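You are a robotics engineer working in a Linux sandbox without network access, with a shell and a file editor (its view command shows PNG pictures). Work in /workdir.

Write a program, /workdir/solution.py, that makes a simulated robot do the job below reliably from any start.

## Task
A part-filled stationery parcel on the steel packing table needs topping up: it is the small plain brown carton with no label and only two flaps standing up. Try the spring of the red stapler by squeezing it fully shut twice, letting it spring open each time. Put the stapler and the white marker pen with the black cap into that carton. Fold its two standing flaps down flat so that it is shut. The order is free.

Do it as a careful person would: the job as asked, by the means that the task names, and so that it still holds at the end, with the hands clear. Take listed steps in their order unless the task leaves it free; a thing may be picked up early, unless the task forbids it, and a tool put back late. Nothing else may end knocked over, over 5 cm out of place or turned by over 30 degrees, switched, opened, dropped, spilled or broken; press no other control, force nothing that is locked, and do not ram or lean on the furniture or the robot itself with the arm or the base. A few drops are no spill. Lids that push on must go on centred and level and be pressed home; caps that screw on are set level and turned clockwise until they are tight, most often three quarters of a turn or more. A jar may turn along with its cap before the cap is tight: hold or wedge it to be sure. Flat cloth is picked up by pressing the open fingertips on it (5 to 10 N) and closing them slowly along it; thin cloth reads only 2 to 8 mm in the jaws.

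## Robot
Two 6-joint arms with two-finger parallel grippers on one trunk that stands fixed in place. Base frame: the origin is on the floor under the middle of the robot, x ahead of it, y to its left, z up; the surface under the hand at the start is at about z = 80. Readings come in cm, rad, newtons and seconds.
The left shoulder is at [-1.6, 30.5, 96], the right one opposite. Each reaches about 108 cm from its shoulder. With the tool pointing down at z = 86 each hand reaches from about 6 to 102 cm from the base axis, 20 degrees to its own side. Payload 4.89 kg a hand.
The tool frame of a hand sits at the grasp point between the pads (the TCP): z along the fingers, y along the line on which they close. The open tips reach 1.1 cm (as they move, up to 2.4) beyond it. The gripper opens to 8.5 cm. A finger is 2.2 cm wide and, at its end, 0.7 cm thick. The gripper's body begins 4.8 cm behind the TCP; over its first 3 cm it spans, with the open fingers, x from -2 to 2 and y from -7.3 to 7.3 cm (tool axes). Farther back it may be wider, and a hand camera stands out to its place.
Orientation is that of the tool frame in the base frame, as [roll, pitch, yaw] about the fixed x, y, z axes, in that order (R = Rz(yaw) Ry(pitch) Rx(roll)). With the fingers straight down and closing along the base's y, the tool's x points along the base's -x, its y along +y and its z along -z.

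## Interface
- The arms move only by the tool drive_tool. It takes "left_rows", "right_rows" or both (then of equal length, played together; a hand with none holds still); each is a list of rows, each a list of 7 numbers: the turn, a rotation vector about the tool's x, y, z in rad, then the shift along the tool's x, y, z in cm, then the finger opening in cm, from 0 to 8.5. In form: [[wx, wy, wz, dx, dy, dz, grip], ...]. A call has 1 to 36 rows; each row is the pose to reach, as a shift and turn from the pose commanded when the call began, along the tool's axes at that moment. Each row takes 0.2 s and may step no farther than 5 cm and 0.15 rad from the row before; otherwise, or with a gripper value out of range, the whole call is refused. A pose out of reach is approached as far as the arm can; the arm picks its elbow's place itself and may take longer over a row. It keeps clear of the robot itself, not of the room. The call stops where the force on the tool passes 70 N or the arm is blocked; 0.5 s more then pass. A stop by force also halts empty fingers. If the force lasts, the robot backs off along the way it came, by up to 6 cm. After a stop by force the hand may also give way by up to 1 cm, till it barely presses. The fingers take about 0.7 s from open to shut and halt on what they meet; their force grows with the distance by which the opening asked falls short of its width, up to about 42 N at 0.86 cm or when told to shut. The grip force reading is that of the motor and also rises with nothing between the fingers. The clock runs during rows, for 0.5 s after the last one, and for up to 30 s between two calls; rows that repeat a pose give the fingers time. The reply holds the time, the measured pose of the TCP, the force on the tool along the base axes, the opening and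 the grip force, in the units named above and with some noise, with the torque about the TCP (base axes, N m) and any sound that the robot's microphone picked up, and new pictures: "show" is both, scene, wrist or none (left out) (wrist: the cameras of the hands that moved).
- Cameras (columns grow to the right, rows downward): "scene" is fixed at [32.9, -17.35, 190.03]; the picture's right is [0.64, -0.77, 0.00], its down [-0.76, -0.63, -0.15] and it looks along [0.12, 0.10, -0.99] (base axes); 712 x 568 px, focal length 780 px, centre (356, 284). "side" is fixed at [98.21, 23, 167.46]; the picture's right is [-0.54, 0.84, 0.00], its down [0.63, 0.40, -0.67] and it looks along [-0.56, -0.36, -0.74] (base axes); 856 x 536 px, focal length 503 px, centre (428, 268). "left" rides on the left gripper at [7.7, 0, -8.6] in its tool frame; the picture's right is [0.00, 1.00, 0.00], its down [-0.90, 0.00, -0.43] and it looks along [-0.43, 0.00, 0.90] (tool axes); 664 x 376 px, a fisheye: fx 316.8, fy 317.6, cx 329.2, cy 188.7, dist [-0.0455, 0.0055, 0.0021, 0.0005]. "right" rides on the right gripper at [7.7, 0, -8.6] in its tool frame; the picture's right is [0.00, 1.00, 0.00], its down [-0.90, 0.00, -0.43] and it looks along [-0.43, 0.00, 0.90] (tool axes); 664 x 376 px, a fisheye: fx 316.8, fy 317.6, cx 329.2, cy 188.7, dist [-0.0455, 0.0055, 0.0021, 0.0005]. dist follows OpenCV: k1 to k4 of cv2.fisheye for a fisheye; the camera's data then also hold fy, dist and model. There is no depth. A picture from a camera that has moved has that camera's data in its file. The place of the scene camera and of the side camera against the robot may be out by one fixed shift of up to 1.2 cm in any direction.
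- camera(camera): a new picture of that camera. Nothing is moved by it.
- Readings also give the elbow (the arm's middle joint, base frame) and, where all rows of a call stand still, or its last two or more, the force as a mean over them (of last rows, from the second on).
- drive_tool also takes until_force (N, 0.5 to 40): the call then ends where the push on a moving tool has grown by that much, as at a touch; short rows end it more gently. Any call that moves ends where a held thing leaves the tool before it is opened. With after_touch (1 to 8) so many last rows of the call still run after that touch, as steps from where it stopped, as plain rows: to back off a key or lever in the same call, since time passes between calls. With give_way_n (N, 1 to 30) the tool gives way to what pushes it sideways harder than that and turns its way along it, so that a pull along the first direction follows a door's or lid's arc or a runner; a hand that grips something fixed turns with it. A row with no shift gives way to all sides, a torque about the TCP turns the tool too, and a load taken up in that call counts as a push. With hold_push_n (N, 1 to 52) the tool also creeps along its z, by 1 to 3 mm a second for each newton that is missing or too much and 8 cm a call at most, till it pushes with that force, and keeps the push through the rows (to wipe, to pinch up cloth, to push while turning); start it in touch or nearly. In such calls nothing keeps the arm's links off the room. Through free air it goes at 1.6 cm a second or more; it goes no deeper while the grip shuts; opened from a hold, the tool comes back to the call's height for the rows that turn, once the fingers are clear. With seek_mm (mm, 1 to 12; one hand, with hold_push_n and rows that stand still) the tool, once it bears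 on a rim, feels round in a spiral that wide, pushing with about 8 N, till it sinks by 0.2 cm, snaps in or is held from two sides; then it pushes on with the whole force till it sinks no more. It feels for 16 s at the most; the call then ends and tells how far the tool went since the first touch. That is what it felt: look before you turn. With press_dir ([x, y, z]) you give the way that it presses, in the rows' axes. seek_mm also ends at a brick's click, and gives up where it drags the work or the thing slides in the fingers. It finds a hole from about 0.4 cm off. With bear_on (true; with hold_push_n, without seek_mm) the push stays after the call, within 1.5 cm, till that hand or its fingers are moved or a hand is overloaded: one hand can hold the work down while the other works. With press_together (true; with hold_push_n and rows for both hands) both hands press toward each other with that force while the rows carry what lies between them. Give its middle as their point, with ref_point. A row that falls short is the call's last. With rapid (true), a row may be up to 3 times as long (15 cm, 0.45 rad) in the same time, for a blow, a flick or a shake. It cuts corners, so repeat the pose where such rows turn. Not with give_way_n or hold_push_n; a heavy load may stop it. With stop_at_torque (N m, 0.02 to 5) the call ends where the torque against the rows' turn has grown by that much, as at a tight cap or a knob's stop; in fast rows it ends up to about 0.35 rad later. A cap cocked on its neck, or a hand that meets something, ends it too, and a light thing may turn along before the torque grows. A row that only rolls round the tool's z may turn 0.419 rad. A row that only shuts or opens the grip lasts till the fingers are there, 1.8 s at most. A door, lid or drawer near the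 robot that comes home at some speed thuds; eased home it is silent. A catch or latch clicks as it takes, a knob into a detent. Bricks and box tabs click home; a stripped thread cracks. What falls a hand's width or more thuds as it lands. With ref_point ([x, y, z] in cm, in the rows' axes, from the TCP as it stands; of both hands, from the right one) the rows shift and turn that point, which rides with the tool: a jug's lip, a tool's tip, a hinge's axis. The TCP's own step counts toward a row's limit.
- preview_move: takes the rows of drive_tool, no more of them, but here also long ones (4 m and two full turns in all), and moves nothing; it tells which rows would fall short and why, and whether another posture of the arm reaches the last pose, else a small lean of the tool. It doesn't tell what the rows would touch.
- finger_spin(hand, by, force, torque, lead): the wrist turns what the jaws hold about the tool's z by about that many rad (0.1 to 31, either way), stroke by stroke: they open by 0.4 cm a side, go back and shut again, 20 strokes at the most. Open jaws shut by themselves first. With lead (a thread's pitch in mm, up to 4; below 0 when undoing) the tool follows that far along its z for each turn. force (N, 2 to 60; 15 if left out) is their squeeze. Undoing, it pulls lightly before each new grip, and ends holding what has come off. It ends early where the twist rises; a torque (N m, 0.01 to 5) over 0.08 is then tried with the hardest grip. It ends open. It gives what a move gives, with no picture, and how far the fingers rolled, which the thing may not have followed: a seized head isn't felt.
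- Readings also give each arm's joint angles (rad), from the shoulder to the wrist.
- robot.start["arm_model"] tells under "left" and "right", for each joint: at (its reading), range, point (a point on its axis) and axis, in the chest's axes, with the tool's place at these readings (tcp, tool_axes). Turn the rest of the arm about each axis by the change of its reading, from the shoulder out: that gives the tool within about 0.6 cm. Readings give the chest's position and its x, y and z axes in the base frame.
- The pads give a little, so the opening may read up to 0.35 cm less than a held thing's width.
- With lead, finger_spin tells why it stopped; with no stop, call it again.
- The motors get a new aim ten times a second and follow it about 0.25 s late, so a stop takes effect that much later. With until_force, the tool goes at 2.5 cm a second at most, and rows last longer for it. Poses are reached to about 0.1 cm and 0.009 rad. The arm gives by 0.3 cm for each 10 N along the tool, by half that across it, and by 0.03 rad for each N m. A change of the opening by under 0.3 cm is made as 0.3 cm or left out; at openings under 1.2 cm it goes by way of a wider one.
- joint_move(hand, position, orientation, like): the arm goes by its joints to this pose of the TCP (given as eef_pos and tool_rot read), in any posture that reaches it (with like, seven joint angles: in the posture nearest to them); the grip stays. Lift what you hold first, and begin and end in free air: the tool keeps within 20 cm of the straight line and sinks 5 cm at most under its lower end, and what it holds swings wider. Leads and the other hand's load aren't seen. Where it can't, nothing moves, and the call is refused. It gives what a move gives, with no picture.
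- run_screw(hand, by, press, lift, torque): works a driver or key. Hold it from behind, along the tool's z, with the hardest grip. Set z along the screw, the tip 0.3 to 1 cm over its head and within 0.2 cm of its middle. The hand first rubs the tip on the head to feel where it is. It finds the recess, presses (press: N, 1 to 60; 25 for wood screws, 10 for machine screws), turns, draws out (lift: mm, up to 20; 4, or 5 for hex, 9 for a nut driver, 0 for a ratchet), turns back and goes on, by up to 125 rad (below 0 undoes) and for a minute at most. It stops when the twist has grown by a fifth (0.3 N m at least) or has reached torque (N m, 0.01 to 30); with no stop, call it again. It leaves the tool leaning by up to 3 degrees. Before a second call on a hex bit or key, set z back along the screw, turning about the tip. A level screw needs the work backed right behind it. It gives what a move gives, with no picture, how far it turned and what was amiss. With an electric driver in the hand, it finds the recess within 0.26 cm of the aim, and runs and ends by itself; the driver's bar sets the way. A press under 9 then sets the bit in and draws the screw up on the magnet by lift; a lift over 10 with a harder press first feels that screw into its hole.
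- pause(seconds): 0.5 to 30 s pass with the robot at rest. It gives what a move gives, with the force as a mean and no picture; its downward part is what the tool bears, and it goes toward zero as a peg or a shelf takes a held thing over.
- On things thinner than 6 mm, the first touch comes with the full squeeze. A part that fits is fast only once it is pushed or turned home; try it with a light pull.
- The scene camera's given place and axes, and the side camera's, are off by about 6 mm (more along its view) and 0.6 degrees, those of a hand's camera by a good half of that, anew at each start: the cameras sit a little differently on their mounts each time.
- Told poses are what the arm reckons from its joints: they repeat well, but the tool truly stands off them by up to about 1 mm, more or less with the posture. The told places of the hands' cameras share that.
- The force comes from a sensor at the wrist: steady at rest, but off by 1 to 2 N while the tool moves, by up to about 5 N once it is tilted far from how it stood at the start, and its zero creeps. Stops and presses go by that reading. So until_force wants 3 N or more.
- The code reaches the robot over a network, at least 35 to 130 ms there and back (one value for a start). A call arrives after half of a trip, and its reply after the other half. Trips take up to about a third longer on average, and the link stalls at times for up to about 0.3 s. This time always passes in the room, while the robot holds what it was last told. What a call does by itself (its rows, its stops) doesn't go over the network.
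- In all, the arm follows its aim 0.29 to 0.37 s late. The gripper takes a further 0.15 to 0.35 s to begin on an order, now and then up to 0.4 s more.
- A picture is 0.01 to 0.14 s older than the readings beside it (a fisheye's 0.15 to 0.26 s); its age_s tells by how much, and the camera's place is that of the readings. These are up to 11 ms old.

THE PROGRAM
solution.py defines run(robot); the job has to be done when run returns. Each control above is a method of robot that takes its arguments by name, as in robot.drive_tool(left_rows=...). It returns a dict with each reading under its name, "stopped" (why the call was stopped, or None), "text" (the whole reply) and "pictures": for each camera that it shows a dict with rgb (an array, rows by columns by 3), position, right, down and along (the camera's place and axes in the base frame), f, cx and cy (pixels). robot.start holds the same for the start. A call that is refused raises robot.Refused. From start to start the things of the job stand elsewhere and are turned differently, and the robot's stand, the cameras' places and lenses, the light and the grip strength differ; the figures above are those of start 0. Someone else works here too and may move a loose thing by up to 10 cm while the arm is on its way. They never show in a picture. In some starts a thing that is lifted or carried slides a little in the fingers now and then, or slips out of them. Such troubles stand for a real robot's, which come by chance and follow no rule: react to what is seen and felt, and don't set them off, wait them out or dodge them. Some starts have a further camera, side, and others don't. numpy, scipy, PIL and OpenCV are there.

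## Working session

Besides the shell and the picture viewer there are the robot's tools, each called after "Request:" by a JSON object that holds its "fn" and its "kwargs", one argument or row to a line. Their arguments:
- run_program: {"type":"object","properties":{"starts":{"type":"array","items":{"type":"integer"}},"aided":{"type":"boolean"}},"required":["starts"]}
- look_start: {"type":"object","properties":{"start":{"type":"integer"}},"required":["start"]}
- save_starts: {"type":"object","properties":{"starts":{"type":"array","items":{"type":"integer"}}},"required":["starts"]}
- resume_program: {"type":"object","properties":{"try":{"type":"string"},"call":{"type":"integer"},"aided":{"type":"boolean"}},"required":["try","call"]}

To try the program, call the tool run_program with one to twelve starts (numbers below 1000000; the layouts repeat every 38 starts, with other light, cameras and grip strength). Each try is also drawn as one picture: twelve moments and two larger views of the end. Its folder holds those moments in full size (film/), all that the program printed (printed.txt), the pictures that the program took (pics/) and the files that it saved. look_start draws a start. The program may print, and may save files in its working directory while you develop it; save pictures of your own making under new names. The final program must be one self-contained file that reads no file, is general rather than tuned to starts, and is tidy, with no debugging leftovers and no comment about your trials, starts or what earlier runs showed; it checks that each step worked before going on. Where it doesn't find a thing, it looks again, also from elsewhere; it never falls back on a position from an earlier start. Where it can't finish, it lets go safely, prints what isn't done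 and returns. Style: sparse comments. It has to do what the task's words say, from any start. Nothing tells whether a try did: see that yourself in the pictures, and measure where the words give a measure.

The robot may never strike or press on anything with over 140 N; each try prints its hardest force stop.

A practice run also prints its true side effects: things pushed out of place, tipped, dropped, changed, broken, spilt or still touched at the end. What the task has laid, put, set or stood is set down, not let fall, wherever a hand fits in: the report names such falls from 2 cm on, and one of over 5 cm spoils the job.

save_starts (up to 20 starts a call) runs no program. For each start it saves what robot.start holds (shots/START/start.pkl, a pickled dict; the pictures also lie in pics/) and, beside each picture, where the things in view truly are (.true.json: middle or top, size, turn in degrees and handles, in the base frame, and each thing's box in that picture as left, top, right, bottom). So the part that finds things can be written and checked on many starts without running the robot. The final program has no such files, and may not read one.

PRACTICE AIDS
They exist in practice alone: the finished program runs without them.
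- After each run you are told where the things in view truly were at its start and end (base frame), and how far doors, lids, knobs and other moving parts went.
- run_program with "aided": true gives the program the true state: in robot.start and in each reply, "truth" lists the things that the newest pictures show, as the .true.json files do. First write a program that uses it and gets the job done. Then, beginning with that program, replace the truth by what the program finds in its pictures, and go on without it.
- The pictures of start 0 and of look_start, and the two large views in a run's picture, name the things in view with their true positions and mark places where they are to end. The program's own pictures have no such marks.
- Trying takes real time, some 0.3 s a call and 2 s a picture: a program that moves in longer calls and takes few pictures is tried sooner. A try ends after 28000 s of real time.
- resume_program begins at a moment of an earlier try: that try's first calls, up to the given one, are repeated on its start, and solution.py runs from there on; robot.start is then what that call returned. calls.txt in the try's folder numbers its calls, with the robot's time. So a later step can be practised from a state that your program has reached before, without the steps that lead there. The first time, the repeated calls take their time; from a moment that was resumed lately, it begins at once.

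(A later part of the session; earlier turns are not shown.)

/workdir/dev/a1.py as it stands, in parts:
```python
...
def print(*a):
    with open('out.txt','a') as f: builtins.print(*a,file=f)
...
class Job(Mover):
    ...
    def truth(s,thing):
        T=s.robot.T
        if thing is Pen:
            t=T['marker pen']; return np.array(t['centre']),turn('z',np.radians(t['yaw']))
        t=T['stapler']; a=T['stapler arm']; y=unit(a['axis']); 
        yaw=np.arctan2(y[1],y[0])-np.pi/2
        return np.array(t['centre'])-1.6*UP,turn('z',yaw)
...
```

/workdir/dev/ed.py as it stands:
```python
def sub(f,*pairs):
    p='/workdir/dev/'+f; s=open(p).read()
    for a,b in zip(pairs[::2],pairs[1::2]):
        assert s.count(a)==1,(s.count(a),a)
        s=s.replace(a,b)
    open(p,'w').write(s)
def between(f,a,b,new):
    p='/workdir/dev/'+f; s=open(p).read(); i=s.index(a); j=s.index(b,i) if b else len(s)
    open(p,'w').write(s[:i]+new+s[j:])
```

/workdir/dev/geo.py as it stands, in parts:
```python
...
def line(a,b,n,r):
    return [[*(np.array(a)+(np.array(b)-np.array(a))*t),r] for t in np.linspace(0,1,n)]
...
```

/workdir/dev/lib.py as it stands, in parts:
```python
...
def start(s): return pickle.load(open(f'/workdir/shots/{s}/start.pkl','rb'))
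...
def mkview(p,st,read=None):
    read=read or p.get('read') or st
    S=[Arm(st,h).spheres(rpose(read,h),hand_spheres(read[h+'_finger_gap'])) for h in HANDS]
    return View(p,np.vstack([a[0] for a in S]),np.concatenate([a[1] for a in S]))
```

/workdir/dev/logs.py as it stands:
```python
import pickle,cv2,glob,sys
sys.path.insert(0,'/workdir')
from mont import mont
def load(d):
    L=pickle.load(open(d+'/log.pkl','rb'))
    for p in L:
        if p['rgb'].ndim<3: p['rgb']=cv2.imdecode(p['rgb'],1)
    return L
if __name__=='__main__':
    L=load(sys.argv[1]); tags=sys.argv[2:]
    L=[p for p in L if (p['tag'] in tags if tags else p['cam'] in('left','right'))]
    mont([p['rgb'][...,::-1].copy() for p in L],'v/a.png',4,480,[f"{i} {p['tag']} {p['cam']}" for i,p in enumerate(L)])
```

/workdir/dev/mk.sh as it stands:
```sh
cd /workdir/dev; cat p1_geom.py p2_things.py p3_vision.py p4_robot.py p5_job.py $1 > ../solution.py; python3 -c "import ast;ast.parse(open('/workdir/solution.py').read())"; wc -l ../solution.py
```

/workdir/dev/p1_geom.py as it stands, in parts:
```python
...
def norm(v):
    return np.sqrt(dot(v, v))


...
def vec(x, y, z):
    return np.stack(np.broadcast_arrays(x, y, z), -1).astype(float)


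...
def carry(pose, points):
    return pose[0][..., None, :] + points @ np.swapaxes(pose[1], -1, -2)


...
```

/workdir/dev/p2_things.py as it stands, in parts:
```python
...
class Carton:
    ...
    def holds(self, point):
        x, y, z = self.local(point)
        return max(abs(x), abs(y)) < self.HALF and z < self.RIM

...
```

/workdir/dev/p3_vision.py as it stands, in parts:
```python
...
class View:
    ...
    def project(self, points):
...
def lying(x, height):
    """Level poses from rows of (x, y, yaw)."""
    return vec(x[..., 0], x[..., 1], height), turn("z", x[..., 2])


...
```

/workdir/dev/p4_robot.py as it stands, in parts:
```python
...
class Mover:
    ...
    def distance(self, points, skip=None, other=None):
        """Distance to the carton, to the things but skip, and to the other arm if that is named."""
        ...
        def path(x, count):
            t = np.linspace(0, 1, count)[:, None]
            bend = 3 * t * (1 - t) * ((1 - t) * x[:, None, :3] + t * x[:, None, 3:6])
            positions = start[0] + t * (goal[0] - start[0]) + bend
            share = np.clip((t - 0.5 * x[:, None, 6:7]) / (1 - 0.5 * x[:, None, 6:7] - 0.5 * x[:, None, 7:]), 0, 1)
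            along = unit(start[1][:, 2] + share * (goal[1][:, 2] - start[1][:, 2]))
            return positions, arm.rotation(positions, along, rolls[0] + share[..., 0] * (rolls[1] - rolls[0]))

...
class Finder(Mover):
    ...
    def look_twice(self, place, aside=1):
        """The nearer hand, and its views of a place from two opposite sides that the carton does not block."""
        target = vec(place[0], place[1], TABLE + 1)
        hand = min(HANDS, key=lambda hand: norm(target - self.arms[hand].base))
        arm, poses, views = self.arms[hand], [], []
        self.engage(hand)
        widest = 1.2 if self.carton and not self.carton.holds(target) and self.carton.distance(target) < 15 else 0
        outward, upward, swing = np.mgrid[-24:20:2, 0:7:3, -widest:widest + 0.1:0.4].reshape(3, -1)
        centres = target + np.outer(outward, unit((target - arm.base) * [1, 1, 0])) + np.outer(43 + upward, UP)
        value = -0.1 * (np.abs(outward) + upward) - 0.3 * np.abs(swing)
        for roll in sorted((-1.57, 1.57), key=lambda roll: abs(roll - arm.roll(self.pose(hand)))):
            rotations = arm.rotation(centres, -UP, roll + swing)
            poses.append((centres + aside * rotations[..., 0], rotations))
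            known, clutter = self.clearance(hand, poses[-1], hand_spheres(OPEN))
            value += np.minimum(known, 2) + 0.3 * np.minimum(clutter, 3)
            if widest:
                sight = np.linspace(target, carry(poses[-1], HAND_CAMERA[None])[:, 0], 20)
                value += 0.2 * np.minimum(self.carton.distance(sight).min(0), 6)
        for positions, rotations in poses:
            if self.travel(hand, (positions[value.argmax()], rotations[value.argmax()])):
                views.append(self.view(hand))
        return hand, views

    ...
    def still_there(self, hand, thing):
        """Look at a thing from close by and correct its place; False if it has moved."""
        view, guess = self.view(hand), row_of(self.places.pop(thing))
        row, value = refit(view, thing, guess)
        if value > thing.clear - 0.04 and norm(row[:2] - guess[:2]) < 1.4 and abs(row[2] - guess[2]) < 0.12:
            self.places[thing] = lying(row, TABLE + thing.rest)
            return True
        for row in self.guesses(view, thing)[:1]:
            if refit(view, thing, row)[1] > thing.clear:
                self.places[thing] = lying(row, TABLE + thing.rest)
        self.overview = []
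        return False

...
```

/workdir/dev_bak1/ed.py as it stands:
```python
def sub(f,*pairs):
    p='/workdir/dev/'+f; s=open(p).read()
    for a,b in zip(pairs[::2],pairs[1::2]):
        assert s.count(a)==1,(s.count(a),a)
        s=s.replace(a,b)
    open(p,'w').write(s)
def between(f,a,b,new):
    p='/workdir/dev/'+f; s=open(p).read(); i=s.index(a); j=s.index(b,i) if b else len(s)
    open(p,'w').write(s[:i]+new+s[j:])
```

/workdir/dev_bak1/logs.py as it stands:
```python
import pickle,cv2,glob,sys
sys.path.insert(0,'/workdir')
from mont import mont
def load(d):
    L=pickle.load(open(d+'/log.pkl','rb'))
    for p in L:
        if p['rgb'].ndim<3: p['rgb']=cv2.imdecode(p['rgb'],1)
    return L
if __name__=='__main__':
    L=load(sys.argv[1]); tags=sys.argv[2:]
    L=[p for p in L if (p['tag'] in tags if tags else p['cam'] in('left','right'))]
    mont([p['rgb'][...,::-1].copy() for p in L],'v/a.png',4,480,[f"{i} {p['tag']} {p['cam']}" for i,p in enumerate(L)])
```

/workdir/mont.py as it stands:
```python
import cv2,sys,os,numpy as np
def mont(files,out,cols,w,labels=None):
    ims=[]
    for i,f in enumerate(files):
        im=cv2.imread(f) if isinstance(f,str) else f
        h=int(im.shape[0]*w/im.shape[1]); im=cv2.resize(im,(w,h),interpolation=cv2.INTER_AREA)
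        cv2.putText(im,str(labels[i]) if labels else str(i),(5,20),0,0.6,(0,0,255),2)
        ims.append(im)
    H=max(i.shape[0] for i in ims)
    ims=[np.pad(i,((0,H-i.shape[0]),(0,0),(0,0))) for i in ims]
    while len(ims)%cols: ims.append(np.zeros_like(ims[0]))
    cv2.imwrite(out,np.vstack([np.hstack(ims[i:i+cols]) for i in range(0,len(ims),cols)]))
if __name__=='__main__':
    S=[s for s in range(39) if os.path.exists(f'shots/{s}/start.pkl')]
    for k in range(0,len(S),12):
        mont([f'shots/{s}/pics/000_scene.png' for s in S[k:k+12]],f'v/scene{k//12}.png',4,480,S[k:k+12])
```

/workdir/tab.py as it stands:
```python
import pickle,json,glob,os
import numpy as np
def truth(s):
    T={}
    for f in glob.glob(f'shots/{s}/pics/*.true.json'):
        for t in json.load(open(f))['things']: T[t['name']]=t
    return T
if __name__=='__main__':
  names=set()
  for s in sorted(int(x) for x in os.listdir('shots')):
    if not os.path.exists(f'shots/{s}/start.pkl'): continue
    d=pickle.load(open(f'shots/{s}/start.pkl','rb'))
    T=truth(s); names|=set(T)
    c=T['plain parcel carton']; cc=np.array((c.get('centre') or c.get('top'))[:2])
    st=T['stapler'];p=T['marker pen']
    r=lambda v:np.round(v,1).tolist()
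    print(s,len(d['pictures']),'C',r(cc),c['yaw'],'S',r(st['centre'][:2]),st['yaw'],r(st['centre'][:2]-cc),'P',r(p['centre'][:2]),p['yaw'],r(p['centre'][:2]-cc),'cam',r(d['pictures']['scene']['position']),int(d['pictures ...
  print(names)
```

```bash
cd /workdir; for s in 30 1; do echo == $s; cut -c1-150 runs/014_start$s/out.txt | grep -v "^ *pic\|^ *< \|refit\|push\|touch_cover\|press_shut\|fit_carton"; done
```

```text
== 30
> find carton t=0
 > confirm carton [ 52.07 -18.17   0.07] t=8
  merge right () ([ 53.6  -17.62   0.08] [ 52.73 -18.05   0.08]) = [ 53.17 -17.84   0.08]
  fit_flaps (([ 53.6  -17.62   0.08]) ([ 52.73 -18.05   0.08])) -0.27 0.70 = (0.04 0.08)
> find marker t=26
 > confirm marker [71.32 24.87  0.75] t=26
  merge left () ([72.27 25.42  0.76] [72.73 25.56  0.75]) = [72.5  25.49  0.76]
> find stapler t=48
 > confirm stapler [48.58 28.1  -0.8 ] t=48
  merge left () ([49.6  28.61 -0.79] [49.74 28.79 -0.81]) = [49.67 28.7  -0.8 ]
> pack marker t=61
 plan_grasp marker = (left ([0.44 0.12 2.  ]) ([0.44 0.   2.01]) [-2.58 -0.49  0.91  0.69])
 > close_in left marker ([0.44 0.12 2.  ]) 4.40 t=61
  still_there left marker = True
  still_there left marker = True
 > pick_up left marker ([0.44 0.12 2.  ]) ([0.44 0.   2.01]) t=76
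 > stow left [-2.58 -0.49  0.91  0.69] t=84
  plan_berth left [-2.58 -0.49  0.91  0.69] = (([ 55.16 -20.15  86.5 ]) 1.20)
  # truth marker pen [72.5, 25.4, 80.9] 43.0 -> [55.0, -20.1, 103.2] -144.0 23
  carton_still_there  = True
  > let_go_inside left ([ 55.16 -20.15  86.5 ]) t=107
   # truth marker pen [55.0, -20.1, 103.2] -144.0 -> [55.0, -20.1, 86.5] -145.0 18
   packed marker = (([ 54.87 -20.69  86.5 ]) 0.54)
> try_spring  t=117
 plan_press  = (left ([4.2 0.  7.8]))
 > close_in left stapler ([4.2 0.  7.8]) 8.50 t=117
  still_there left stapler = True
  still_there left stapler = True
 ! t=144 left [52.86, 25.5, 86.83] [2.0, -2.0, 8.2] 0.0 ['heard: thud']
 ! t=158 left [52.86, 25.49, 86.85] [2.3, -2.1, 7.9] 0.0 ['heard: thud']
> pack stapler t=173
 plan_grasp stapler = (right ([1.9  0.   5.03]) ([1.9  0.   5.03]) [-2.52  0.69 -0.64  0.25])
 > close_in right stapler ([1.9  0.   5.03]) 6.20 t=173
  still_there right stapler = True
  still_there right stapler = True
 > pick_up right stapler ([1.9  0.   5.03]) ([1.9  0.   5.03]) t=195
 > stow right [-2.52  0.69 -0.64  0.25] t=204
  plan_berth right [-2.52  0.69 -0.64  0.25] = (([ 51.73 -17.3   85.6 ]) 1.22)
  ! t=207 right [46.91, 9.75, 106.36] [0.0, -0.2, 0.0] 0.0 ['heard: thud', 'stopped in row 10 (right hand): the held thing left the tool; the commande
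  travel right ([ 50.28 -18.53 107.63]) = False
  > lost right t=207
   > trace stapler ([ 46.19  11.8  101.44]) t=207
    > find stapler t=207
     # truth stapler [49.6, 28.7, 81.6] 134.0 -> [30.0, 20.4, 81.9] -5.0 91
     > confirm stapler [29.9  22.66 -0.24] t=214
      merge left () ([30.26 21.54  3.07] [29.89 21.41  3.06]) = [30.08 21.48  3.07]
 plan_grasp stapler = (left ([-0.99  0.    3.2 ]) ([-0.99  0.    3.2 ]) [-2.6  -1.5   0.29  1.  ])
 > close_in left stapler ([-0.99  0.    3.2 ]) 8.50 t=226
  still_there left stapler = True
  still_there left stapler = True
 > pick_up left stapler ([-0.99  0.    3.2 ]) ([-0.99  0.    3.2 ]) t=239
  ! t=246 left [31.26, 21.57, 83.4] [-1.0, 0.6, 6.5] 4.88 ['heard: thud']
 > stow left [-2.6  -1.5   0.29  1.  ] t=248
  plan_berth left [-2.6  -1.5   0.29  1.  ] = (([ 54.71 -17.49  85.6 ]) -0.04)
  # truth stapler [30.0, 20.4, 81.9] -5.0 -> [55.1, -18.0, 104.1] 34.0 91
  carton_still_there  = True
  ! t=265 left [55.52, -16.95, 90.69] [0.1, 0.0, -1.4] 4.76 ['stopped in row 7 (left hand): the force on the tool changed by as much as was asked; the
  straight left [ 55.52 -16.91  88.85] = False
  > let_go_inside left ([ 54.71 -17.49  85.6 ]) t=265
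   # truth stapler [55.1, -18.0, 104.1] 34.0 -> [55.2, -18.3, 88.6] 38.0 114
   # truth marker pen [55.0, -20.1, 86.5] -145.0 -> [55.4, -20.7, 86.6] -143.0 4
   packed stapler = (([ 52.89 -15.37  85.6 ]) 0.55)
> shut_carton  t=274
 > fold 1 t=274
  ! t=299 right [56.95, -17.58, 102.4] [-0.2, 0.5, 1.1] 0.0 ['stopped in row 12 (right hand): the force on the tool changed by as much as was asked; t
  straight right [ 56.99 -17.53 101.9 ] = False
 > fold -1 t=302
  ! t=316 right [49.36, -18.16, 102.43] [-0.5, 0.6, 0.9] 0.0 ['stopped in row 13 (right hand): the force on the tool changed by as much as was asked; 
  straight right [ 49.34 -18.14 101.9 ] = False
 lid_opening  = 0.25
 lid_opening  = 0.25
> withdraw  t=330
END carton [ 53.17 -17.84   0.08] [-0.02 -0.04] {'left': array([ 0.33, -0.09, -0.04]), 'right': array([ 0.47, -0.11, -0.06])} cpu 38
== 1
> find carton t=0
 > confirm carton [ 49.23 -22.45   0.11] t=10
  merge right () ([ 50.49 -21.09   0.08] [ 50.78 -21.     0.08]) = [ 50.63 -21.05   0.08]
  fit_flaps (([ 50.49 -21.09   0.08]) ([ 50.78 -21.     0.08])) -0.27 0.70 = (0.03 0.05)
> find marker t=22
 > confirm marker [66.23 -4.67  1.37] t=22
  merge right () ([67.68 -3.12  1.37] [67.68 -3.04  1.35]) = [67.68 -3.08  1.36]
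> find stapler t=35
 > confirm stapler [52.05 19.29  1.63] t=35
  merge left () ([53.79 19.84  1.65] [53.54 21.57  1.64]) = [53.67 20.7   1.65]
> pack marker t=55
 plan_grasp marker = (left ([-2.57  0.49  2.17]) ([-2.57  0.    2.23]) [ 0.55 -0.49  0.67  0.46])
 > close_in left marker ([-2.57  0.49  2.17]) 4.40 t=55
  still_there left marker = True
  still_there left marker = True
 > pick_up left marker ([-2.57  0.49  2.17]) ([-2.57  0.    2.23]) t=68
  ! t=75 left [66.6, -6.13, 88.96] [-0.1, 0.5, 1.2] 0.0 ['stopped in row 5 (left hand): the held thing left the tool; the commanded pose is now the ']
  straight left [66.61 -6.12 94.07] = False
 plan_grasp marker = (left ([-2.55  0.49  2.19]) ([-2.55  0.    2.24]) [ 0.55 -0.44  0.71  0.42])
 > close_in left marker ([-2.55  0.49  2.19]) 4.40 t=80
  # truth marker pen [67.8, -3.2, 80.9] 79.0 -> [68.9, -3.7, 80.8] 77.0 54
  still_there left marker = False
 > find marker t=87
  > confirm marker [67.38 -5.14  1.33] t=96
   merge right () ([68.86 -3.54  1.33] [68.68 -3.55  1.33]) = [68.77 -3.55  1.33]
 plan_grasp marker = (left ([-2.63  0.47  2.11]) ([-2.63  0.    2.16]) [0.53 0.4  0.36 0.49])
 > close_in left marker ([-2.63  0.47  2.11]) 4.40 t=112
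  still_there left marker = True
  still_there left marker = True
 > pick_up left marker ([-2.63  0.47  2.11]) ([-2.63  0.    2.16]) t=141
 > stow left [0.53 0.4  0.36 0.49] t=149
  plan_berth left [0.53 0.4  0.36 0.49] = (([ 49.27 -18.7   86.5 ]) 1.23)
  # truth marker pen [68.9, -3.7, 80.8] 77.0 -> [49.6, -18.5, 103.2] 36.0 80
  carton_still_there  = True
  > let_go_inside left ([ 49.27 -18.7   86.5 ]) t=166
   # truth marker pen [49.6, -18.5, 103.2] 36.0 -> [49.2, -18.0, 86.5] 36.0 36
   packed marker = (([ 48.7  -18.28  86.5 ]) 0.68)
> try_spring  t=175
 plan_press  = (left ([4.2 0.  7.8]))
 > close_in left stapler ([4.2 0.  7.8]) 8.50 t=175
  still_there left stapler = True
  still_there left stapler = True
 ! t=204 left [53.18, 25.41, 86.74] [-1.0, 4.7, 9.0] 0.0 ['heard: thud']
 ! t=218 left [53.17, 25.38, 86.79] [1.8, 4.1, 7.6] 0.0 ['heard: thud']
> pack stapler t=233
 plan_grasp stapler = (left ([0.62 0.   4.87]) ([0.62 0.   4.87]) [ 0.57  0.41 -0.69 -0.25])
 > close_in left stapler ([0.62 0.   4.87]) 6.20 t=233
  still_there left stapler = True
  still_there left stapler = True
 > pick_up left stapler ([0.62 0.   4.87]) ([0.62 0.   4.87]) t=243
 > stow left [ 0.57  0.41 -0.69 -0.25] t=252
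  plan_berth left [ 0.57  0.41 -0.69 -0.25] = (([ 51.9  -22.03  85.6 ]) 1.24)
  ! t=255 left [49.64, 11.96, 105.26] [0.0, 1.1, -0.3] 0.0 ['heard: thud', 'stopped in row 7 (left hand): the held thing left the tool; the commanded 
  travel left ([ 52.4  -21.66 107.47]) = False
  > lost left t=255
   > trace stapler ([ 49.45  11.39 100.39]) t=255
    > find stapler t=255
     # truth stapler [53.5, 20.5, 81.6] -86.0 -> [50.1, 14.6, 81.6] -102.0 0
     > confirm stapler [48.61 13.22  1.36] t=259
      merge left () ([50.27 14.72  1.35] [50.28 14.66  1.35]) = [50.27 14.69  1.35]
 plan_grasp stapler = (left ([1.1  0.   4.93]) ([1.1  0.   4.93]) [ 0.53  0.31 -0.67  0.6 ])
 > close_in left stapler ([1.1  0.   4.93]) 6.20 t=272
  still_there left stapler = True
  still_there left stapler = True
 > pick_up left stapler ([1.1  0.   4.93]) ([1.1  0.   4.93]) t=288
 > stow left [ 0.53  0.31 -0.67  0.6 ] t=297
  plan_berth left [ 0.53  0.31 -0.67  0.6 ] = (([ 51.77 -22.1   85.6 ]) 1.30)
  # truth stapler [50.1, 14.6, 81.6] -102.0 -> [51.4, -22.3, 104.2] -145.0 0
  carton_still_there  = True
  > let_go_inside left ([ 51.77 -22.1   85.6 ]) t=314
   # truth stapler [51.4, -22.3, 104.2] -145.0 -> [51.3, -22.4, 87.2] -145.0 0
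   packed stapler = (([ 51.56 -22.11  85.6 ]) 0.97)
> shut_carton  t=323
 > fold 1 t=323
  ! t=348 right [54.41, -20.71, 102.41] [0.1, -0.1, 1.0] 0.0 ['heard: thud', 'stopped in row 12 (right hand): the force on the tool changed by as much
  straight right [ 54.46 -20.75 101.9 ] = False
 > fold -1 t=351
  ! t=364 right [46.76, -21.35, 102.39] [0.1, 0.0, 1.1] 0.0 ['heard: thud', 'stopped in row 12 (right hand): the force on the tool changed by as much 
  straight right [ 46.81 -21.34 101.9 ] = False
 lid_opening  = 0.50
 lid_opening  = 0.50
> withdraw  t=379
END carton [ 50.63 -21.05   0.08] [ 0.02 -0.01] {'left': array([0.27, 0.72, 0.34]), 'right': array([ 0.05, -0.01, -0.  ])} cpu 50
```

```bash
cd /workdir; for s in 14 27; do echo == $s; cut -c1-130 runs/014_start$s/out.txt | grep  "> find\|> confirm\|truth\|False\|> pack\|> try\|> shut\|! t"; done; grep -h "refit marker" runs/014*/out.txt | awk '{print $NF}' | tr -d ')' | sort | uniq -c | tr '\n' ' '
```

```text
== 14
> find carton t=0
 > confirm carton [ 51.9  -13.1    0.06] t=8
> find marker t=23
 > confirm marker [54.81 19.75 -2.97] t=23
> find stapler t=49
 > confirm stapler [35.53  3.64 -2.71] t=49
> pack marker t=63
  # truth marker pen [56.2, 20.1, 80.9] -171.0 -> [48.1, 16.1, 80.9] -170.0 0
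  still_there left marker = False
 < close_in False
 > find marker t=80
  > confirm marker [46.58 15.76 -2.96] t=91
  ! t=133 left [45.31, 14.45, 100.31] [-0.5, -0.2, -0.1] 0.0 ['heard: thud', 'stopped in row 4 (left hand): the held thing left th
  travel left ([ 52.23 -11.44 105.54]) = False
    > find marker t=135
     # truth marker pen [48.1, 16.1, 80.9] -170.0 -> [46.7, 18.2, 80.8] -168.0 145
     > confirm marker [45.16 18.13 -2.92] t=139
  # truth marker pen [46.7, 18.2, 80.8] -168.0 -> [51.2, -11.6, 103.4] 46.0 157
   # truth marker pen [51.2, -11.6, 103.4] 46.0 -> [51.3, -11.6, 86.4] 45.0 162
> try_spring  t=217
 ! t=246 left [41.54, 5.65, 86.8] [3.5, 1.7, 7.2] 0.0 ['heard: thud']
 ! t=261 left [41.59, 5.65, 86.76] [3.4, 2.0, 7.3] 0.0 ['heard: thud']
> pack stapler t=276
  # truth stapler [37.4, 4.0, 81.6] -157.0 -> [55.5, -13.1, 104.0] 46.0 1
   # truth stapler [55.5, -13.1, 104.0] 46.0 -> [55.5, -13.1, 87.2] 46.0 0
> shut_carton  t=328
  ! t=352 right [57.36, -12.7, 102.51] [0.3, 0.0, 0.9] 0.0 ['stopped in row 11 (right hand): the force on the tool changed by as m
  straight right [ 57.36 -12.65 101.9 ] = False
  ! t=369 right [49.7, -13.13, 102.52] [0.0, -0.5, 0.8] 0.0 ['heard: thud', 'stopped in row 11 (right hand): the force on the tool
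  straight right [ 49.71 -13.2  101.9 ] = False
== 27
> find carton t=0
 > confirm carton [ 54.03 -11.89   0.07] t=10
> find marker t=27
 > confirm marker [53.98 30.28 -0.73] t=27
> find stapler t=49
 > confirm stapler [35.14 11.26  2.79] t=49
> pack marker t=62
  # truth marker pen [53.3, 29.0, 80.9] -40.0 -> [58.7, 24.3, 80.9] -40.0 0
  still_there left marker = False
 < close_in False
 > find marker t=86
  > confirm marker [59.51 25.58 -0.74] t=93
  # truth marker pen [58.7, 24.3, 80.9] -40.0 -> [55.2, -11.0, 103.1] -37.0 8
   # truth marker pen [55.2, -11.0, 103.1] -37.0 -> [55.3, -11.1, 86.5] -36.0 1
> try_spring  t=161
 ! t=184 left [39.14, 8.32, 86.86] [2.0, 0.4, 10.5] 0.0 ['heard: thud']
 ! t=197 left [39.14, 8.28, 86.84] [2.1, 0.4, 10.7] 0.0 ['heard: thud']
> pack stapler t=210
  # truth stapler [35.1, 10.1, 81.6] 156.0 -> [51.8, -13.4, 104.1] -39.0 1
   # truth stapler [51.8, -13.4, 104.1] -39.0 -> [51.9, -13.4, 87.2] -39.0 0
> shut_carton  t=274
  ! t=290 right [57.65, -12.45, 102.44] [-0.7, -0.4, 0.5] 0.0 ['heard: thud', 'stopped in row 13 (right hand): the force on the to
  straight right [ 57.58 -12.46 101.9 ] = False
  ! t=306 right [49.95, -13.0, 102.42] [-0.6, -0.3, 0.2] 0.0 ['stopped in row 12 (right hand): the force on the tool changed by as
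  straight right [ 49.93 -13.02 101.9 ] = False
      1 -0.02       1 0.01       1 0.02       2 0.04       1 0.05       1 0.06       1 0.07       8 0.08       2 0.09       5 0.10       3 0.11       2 0.12       1 0.13       4 0.14       1 0.16       3 0.17       1 0.18       3 0.19       1 0.25       1 0.30       1 0.33       2 0.35       1 0.47       1 0.52       1 0.53       1 0.54       2 0.55       1 0.56       2 0.60       2 0.61       2 0.63       6 0.64       3 0.65       5 0.66       2 0.67      14 0.68       3 0.69       3 0.70       4 0.71       5 0.72       1 0.73 
```

```bash
cd /workdir; for s in 30 1 12 27 14 37; do echo == $s $(awk '/> confirm marker/{f=1;printf "| "} /< confirm/{f=0} f&&/refit/{printf "%s ", $NF}' runs/014_start$s/out.txt | tr -d ')' | cut -c1-200); done; python3 dev/logs.py runs/014_start30 4 5 6 7 8 9 10 11 >/dev/null; grep "pic" runs/014_start30/out.txt | head -12
```

```text
== 30 | 0.60 0.64 0.02 0.10 0.60 0.64 0.01 -0.02
== 1 | 0.72 0.68 0.14 0.08 0.72 0.68 0.13 0.09 | 0.68 0.72 0.06 0.08 0.68 0.72 0.07 0.08
== 12 | 0.64 0.63 0.17 0.09 0.64 0.63 0.17 0.08
== 27 | 0.66 0.66 0.08 0.08 0.66 0.66 0.08 0.08 | 0.68 0.65 0.10 0.04 0.68 0.65 0.10 0.04
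== 14 | 0.68 0.68 0.16 0.11 0.68 0.68 0.17 0.10 | 0.67 0.69 0.10 0.18 0.67 0.69 0.11 0.19 0.35 0.47 0.35 0.25 | 0.70 0.68 0.19 0.14 0.70 0.68 0.19 0.14
== 37 | 0.64 0.61 0.11 0.12 0.64 0.61 0.14 0.12
 pic 0 scene 
 pic 1 side 
  pic 2 right [52.31, -19.14, 126.94]
  pic 3 right [51.8, -17.29, 127.07]
  pic 4 left [69.66, 28.56, 126.82]
  pic 5 left [69.24, 22.36, 126.96]
  pic 6 left [48.54, 25.09, 124.01]
  pic 7 left [48.65, 31.1, 124.04]
  pic 8 left [72.7, 26.03, 93.86]
  pic 9 left [72.65, 25.7, 87.41]
 > pick_up left marker ([0.44 0.12 2.  ]) ([0.44 0.   2.01]) t=76
 < pick_up True
```

View /workdir/v/a.png

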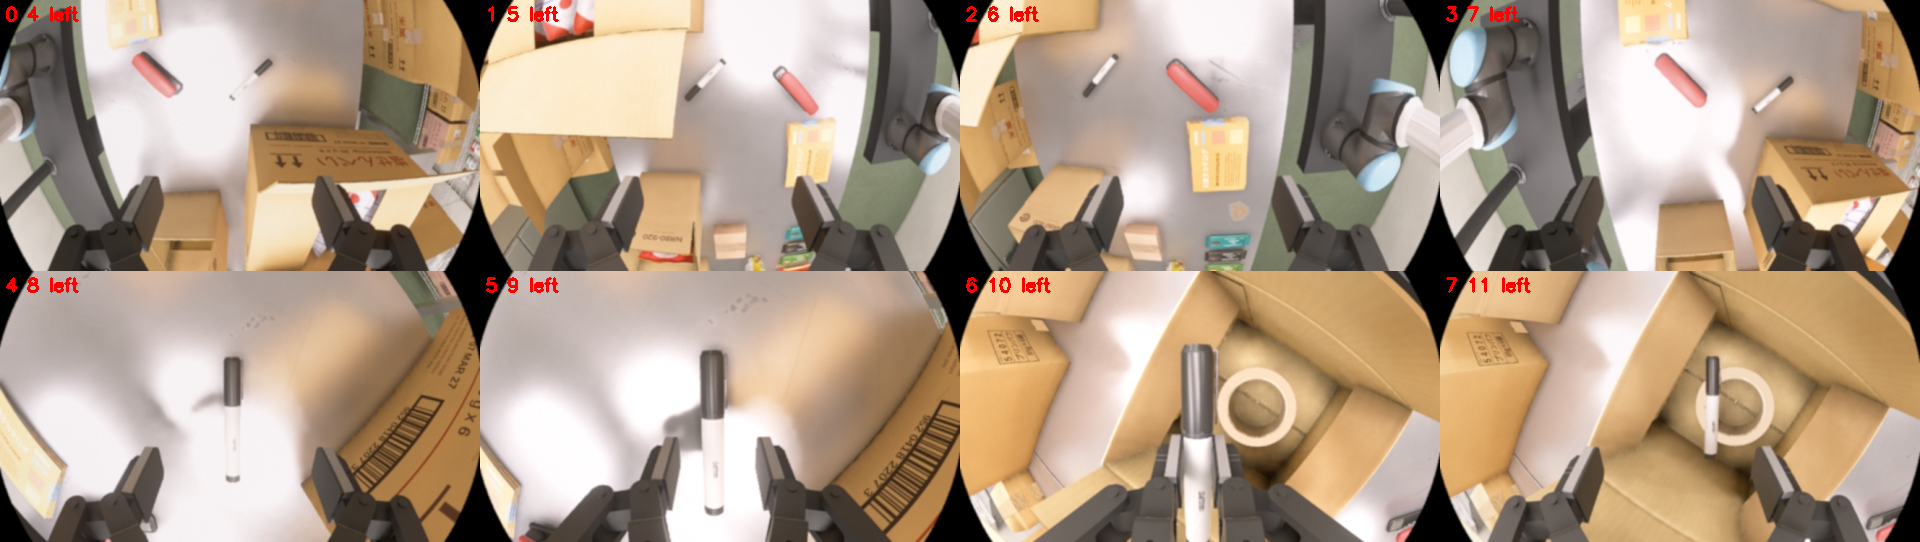

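```bash
cd /workdir; for th in marker stapler; do for r in runs/01[0-4]*; do echo -n "${r#runs/}: "; grep -B3 "still_there.*$th" $r/out.txt | awk '/refit/{v=v" "$NF} /still_there/{printf "%s%s", v, substr($NF,1,1); v=""}' | tr -d ')' ; echo -n "; "; done; echo; echo; done | cut -c1-2600
```

```text
010_start1:  0.67T 0.52T; 010_start16:  0.68T 0.04F 0.65T 0.69T; 010_start19:  0.74T 0.73T; 010_start22:  0.73T 0.71T 0.71T 0.72T; 010_start36:  0.70T 0.68T; 010_start7:  0.70T 0.69T; 011_start1:  0.56T 0.53T; 011_start16:  0.69T 0.67T; 011_start22:  0.73T 0.73T; 012_start1:  0.70T 0.67T; 012_start23:  0.66T 0.68T; 012_start37:  0.66T 0.69T 0.61T 0.66T 0.62T 0.66T 0.58T 0.56T 0.66T 0.67T; 012_start4:  0.69T 0.67T 0.59T 0.49 0.49F 0.53T 0.53T; 013_start1:  0.70T 0.71T 0.67T 0.49 0.47F 0.69T 0.64T 0.73T 0.72T 0.71T 0.70T 0.18 0.71F; 013_start11:  0.70T 0.70T 0.72T 0.72T 0.51T 0.49 0.49F 0.51T 0.50 0.50F 0.52T 0.49 0.49F 0.50T 0.50T 0.69T 0.71T; 013_start30:  0.64T 0.65T 0.70T 0.72T 0.69T 0.69T 0.71T 0.72T; 013_start37:  0.62T 0.65T 0.65T 0.65T 0.69T 0.66T 0.70T 0.68T; 014_start1:  0.55T 0.52T 0.33F 0.56T 0.55T; 014_start12:  0.66T 0.71T; 014_start14:  0.68T 0.05F 0.71T 0.70T 0.72T 0.73T; 014_start27:  0.69T 0.30F 0.71T 0.71T; 014_start30:  0.65T 0.68T; 014_start37:  0.54T 0.53T; 

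010_start1:  0.92T 0.74T 0.96T 0.96T; 010_start16:  0.99T 0.82T 0.88T 0.97T; 010_start19:  0.93T 0.87T 0.83T 0.81T; 010_start22:  0.77T 0.74T 0.79T 0.71T; 010_start36:  0.90T 0.82T 0.76T 0.70T; 010_start7:  0.97T 0.95T 0.40 0.68F 0.72 0.95F 0.96T 0.94T 0.90T 0.85T; 011_start1:  0.92T 0.74T 0.15 0.71F 0.83T 0.73T 0.92T 0.74T 0.97T 0.96T 0.97T 0.95T 0.98T 0.95T; 011_start16:  0.98T 0.84T 0.10 0.73F 0.98T 0.85T 0.96T 0.96T 0.98T 0.98T 0.98T 0.99T 0.98T 0.98T 0.98T 0.98T; 011_start22:  0.76T 0.73T 0.86T 0.77T 0.86T 0.76T 0.79T 0.70T 0.78T 0.70T 0.80T 0.71T; 012_start1:  0.94T 0.75T 0.96T 0.95T 0.95T 0.95T; 012_start23:  0.90T 0.87T 0.96T 0.90T 0.78T 0.68T; 012_start37:  0.82T 0.72T 0.82T 0.72T 0.59T 0.53 0.53F 0.59T 0.53 0.53F 0.59T 0.53 0.53F 0.59T 0.53 0.53F 0.60T 0.53 0.53F 0.59T 0.53 0.53F 0.59T 0.54 0.54F 0.60T 0.52 0.52F 0.60T 0.53 0.53F; 012_start4:  0.72T 0.73T 0.91T 0.12 0.72F 0.93T 0.91T 0.21 0.97F 0.93T 0.94T 0.83T 0.81T; 013_start1: ; 013_start11:  0.93T 0.93T 0.94T 0.96T; 013_start30:  0.93T 0.86T 0.96T 0.98T 0.81T 0.83T 0.95T 0.84T; 013_start37:  0.83T 0.73T 0.80T 0.73T 0.84T 0.75T 0.83 0.83F 0.83T 0.14F 0.84T 0.76T 0.84T 0.75T; 014_start1:  0.92T 0.74T 0.96T 0.93T 0.96T 0.94T; 014_start12:  0.98T 0.84T 0.93T 0.84T; 014_start14:  0.87T 0.79T 0.83T 0.77T; 014_start27:  0.98T 0.83T 0.85T 0.74T; 014_start30:  0.93T 0.84T 0.74T 0.97T 0.75T 0.79T; 014_start37:  0.82T 0.72T 0.80T 0.74T; 
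```

```bash
cd /workdir; python3 - <<'E'
import sys; sys.path.insert(0,'dev')
from ed import *
sub('p4_robot.py',"if value > thing.clear - 0.04 and","if value > thing.faint and",
'''        widest = 1.2 if self.carton and not self.carton.holds(target) and self.carton.distance(target) < 15 else 0
''','''        widest = 1.2 if self.carton and not self.carton.holds(target) else 0
''',
'''                value += 0.2 * np.minimum(self.carton.distance(sight).min(0), 6)
''','''                value += 0.2 * np.minimum(self.carton.distance(sight).min(0), 6) + 0.1 * np.minimum(self.clutter.distance(sight).min(0), 4)
''',"from two opposite sides that the carton does not block","from two opposite sides that no carton blocks")
E
grep -n "truth stapler\|pic\|DROP\|confirm\|refit stapler" runs/013_start11/out.txt | tail -42 | cut -c1-140 | head -30
```

```text
228: > pick_up left marker ([-2.68 -0.18  1.99]) ([-2.68  0.    2.  ]) t=287
229: < pick_up True
233:  DROP at [48.45, 20.99, 105.54] 12 22
239:     pic 40 scene 
240:     pic 41 side 
241:     > confirm marker [43.06 21.59 -1.92] t=307
242:      pic 42 left [45.75, 25.78, 116.05]
243:      pic 43 left [40.34, 17.41, 116.05]
257:     < confirm True
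264:  pic 44 left [43.47, 20.03, 93.79]
267:  pic 45 left [43.26, 20.2, 87.32]
271: > pick_up left marker ([ 1.72 -0.01  1.91]) ([1.72 0.   1.91]) t=340
272: < pick_up True
276:  pic 46 left [51.01, 2.18, 105.39]
281:   pic 47 left [51.1, 2.25, 105.45]
289:  pic 48 left [62.21, 18.12, 98.86]
290:  refit stapler [60.81 21.99 -1.23] = ([60.8  22.   -1.22] 0.93)
292:  pic 49 left [62.24, 18.06, 92.3]
293:  refit stapler [60.8  22.   -1.22] = ([60.78 22.06 -1.22] 0.93)
317:  pic 50 left [61.22, 20.8, 96.01]
318:  refit stapler [60.78 22.06 -1.22] = ([60.78 22.15 -1.22] 0.94)
320:  pic 51 left [61.25, 20.77, 89.46]
321:  refit stapler [60.78 22.15 -1.22] = ([60.77 22.16 -1.22] 0.96)
324: > pick_up left stapler ([1.41 0.   4.96]) ([1.41 0.   4.96]) t=445
325: < pick_up True
329:  DROP at [51.5, 13.27, 117.04] 11 19
334:     # truth stapler [60.8, 22.1, 81.6] 110.0 -> [51.9, 27.7, 84.0] -91.0 169
335:     pic 52 right [50.19, 0.55, 124.0]
336:     pic 53 right [51.24, -1.2, 123.96]
341:     pic 54 scene 
```

```bash
cd /workdir; sed -n '341,$p' runs/013_start11/out.txt | grep "pic\|confirm\|truth" | cut -c1-100 | head -30; python3 - <<'E'
import sys; sys.path.insert(0,'/workdir/dev')
from lib import *
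st=start(11); A=load('runs/013_start11'); ims=[];lab=[]
for i,p in enumerate(A):
    if i<52: continue
    v=mkview(p,st); px=v.project(vec(51.9,27.7,83.)); h,w=v.light.shape
    if 20<px[0]<w-20 and 20<px[1]<h-20:
        r=int(12*v.focal[0]/norm(v.position-vec(51.9,27.7,83.))); im=cv2.getRectSubPix(p['rgb'][...,::-1].copy(),(2*r,2*r),(float(px[0]),float(px[1]))); ims.append(cv2.resize(im,(260,260))); lab.append(f"{i} {p['cam']}")
mont(ims[:12],'v/a.png',6,260,lab[:12])
E
```

```text
     pic 54 scene 
     pic 55 side 
     > confirm stapler [53.11 28.63  1.36] t=486
      pic 56 left [53.18, 23.61, 116.03]
      pic 57 left [53.11, 33.64, 115.94]
     < confirm False
     pic 58 left [44.89, 24.97, 125.0]
     pic 59 right [45.08, -25.02, 124.95]
     pic 60 left [35.9, -4.99, 125.05]
     pic 61 left [40.29, 51.94, 124.97]
     pic 62 right [40.0, -51.98, 125.05]
     pic 63 right [50.15, 0.56, 123.98]
     pic 64 right [51.24, -1.16, 123.99]
```

View /workdir/v/a.png

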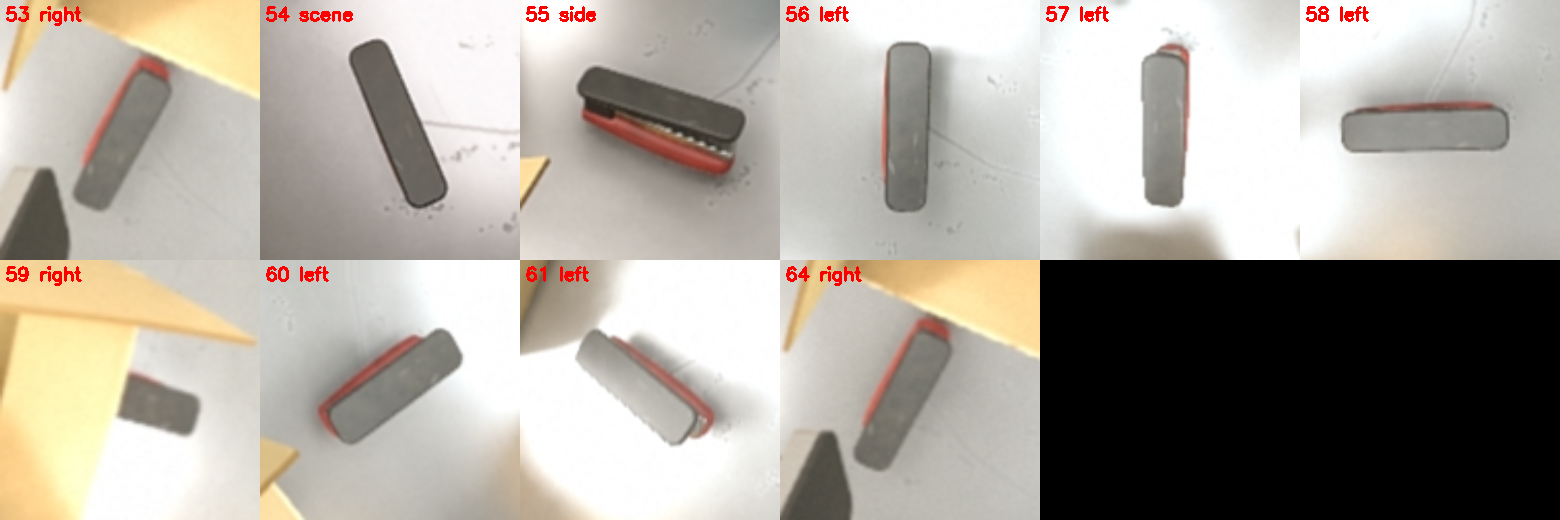

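```bash
cd /workdir; cat > dev/v20.py <<'E'
import sys; sys.path.insert(0,'/workdir/dev')
from lib import *
st=start(11); A=load('runs/013_start11'); T=A[60]['truth']; print(T['stapler'],T['stapler arm'],truth(11)['stapler'],sep='\n')
ims=[];lab=[]
g=np.mgrid[-10:10:0.05,-4:4:0.05].transpose(2,1,0)
for i in (54,56,57,58,60,61):
    p=A[i]; v=mkview(p,st); P=carry(lying(np.array([51.9,27.7,np.radians(-91)]),80),vec(g[...,0],g[...,1],5.6+float(sys.argv[1])*g[...,0]).reshape(-1,3))
    px=v.project(P).reshape(g.shape).astype(np.float32); im=cv2.remap(p['rgb'][...,::-1].copy(),px,None,1)
    for x in range(-10,11,2): cv2.line(im,(200+20*x,0),(200+20*x,10),(255,0,0))
    for y in range(-4,5): cv2.line(im,(0,80+20*y),(10,80+20*y),(255,0,0))
    ims.append(im); lab.append(str(i))
mont(ims,'v/a.png',3,400,lab)
E
python3 dev/v20.py 0.19
```

```text
{'name': 'stapler', 'centre': [51.9, 27.7, 84.0], 'size': [15.0, 3.8, 3.2], 'yaw': -91.0, 'tilt': 169, 'foot_top_z': [81.1, 86.9]}
{'name': 'stapler arm', 'centre': [52.2, 27.9, 81.5], 'handles': [[52.4, 32.2, 80.7]], 'moves': 'turns', 'axis': [0.99, -0.04, 0.1], 'pivot': [51.9, 22.0, 82.3], 'now': -0.0, 'shut_open': [0.0, 9.0]}
{'name': 'stapler', 'centre': [60.8, 22.0, 81.6], 'size': [15.0, 3.8, 3.2], 'yaw': 110.0, 'tilt': 0, 'foot_top_z': [80.0, 83.2], 'box': [235, 152, 314, 186]}
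```

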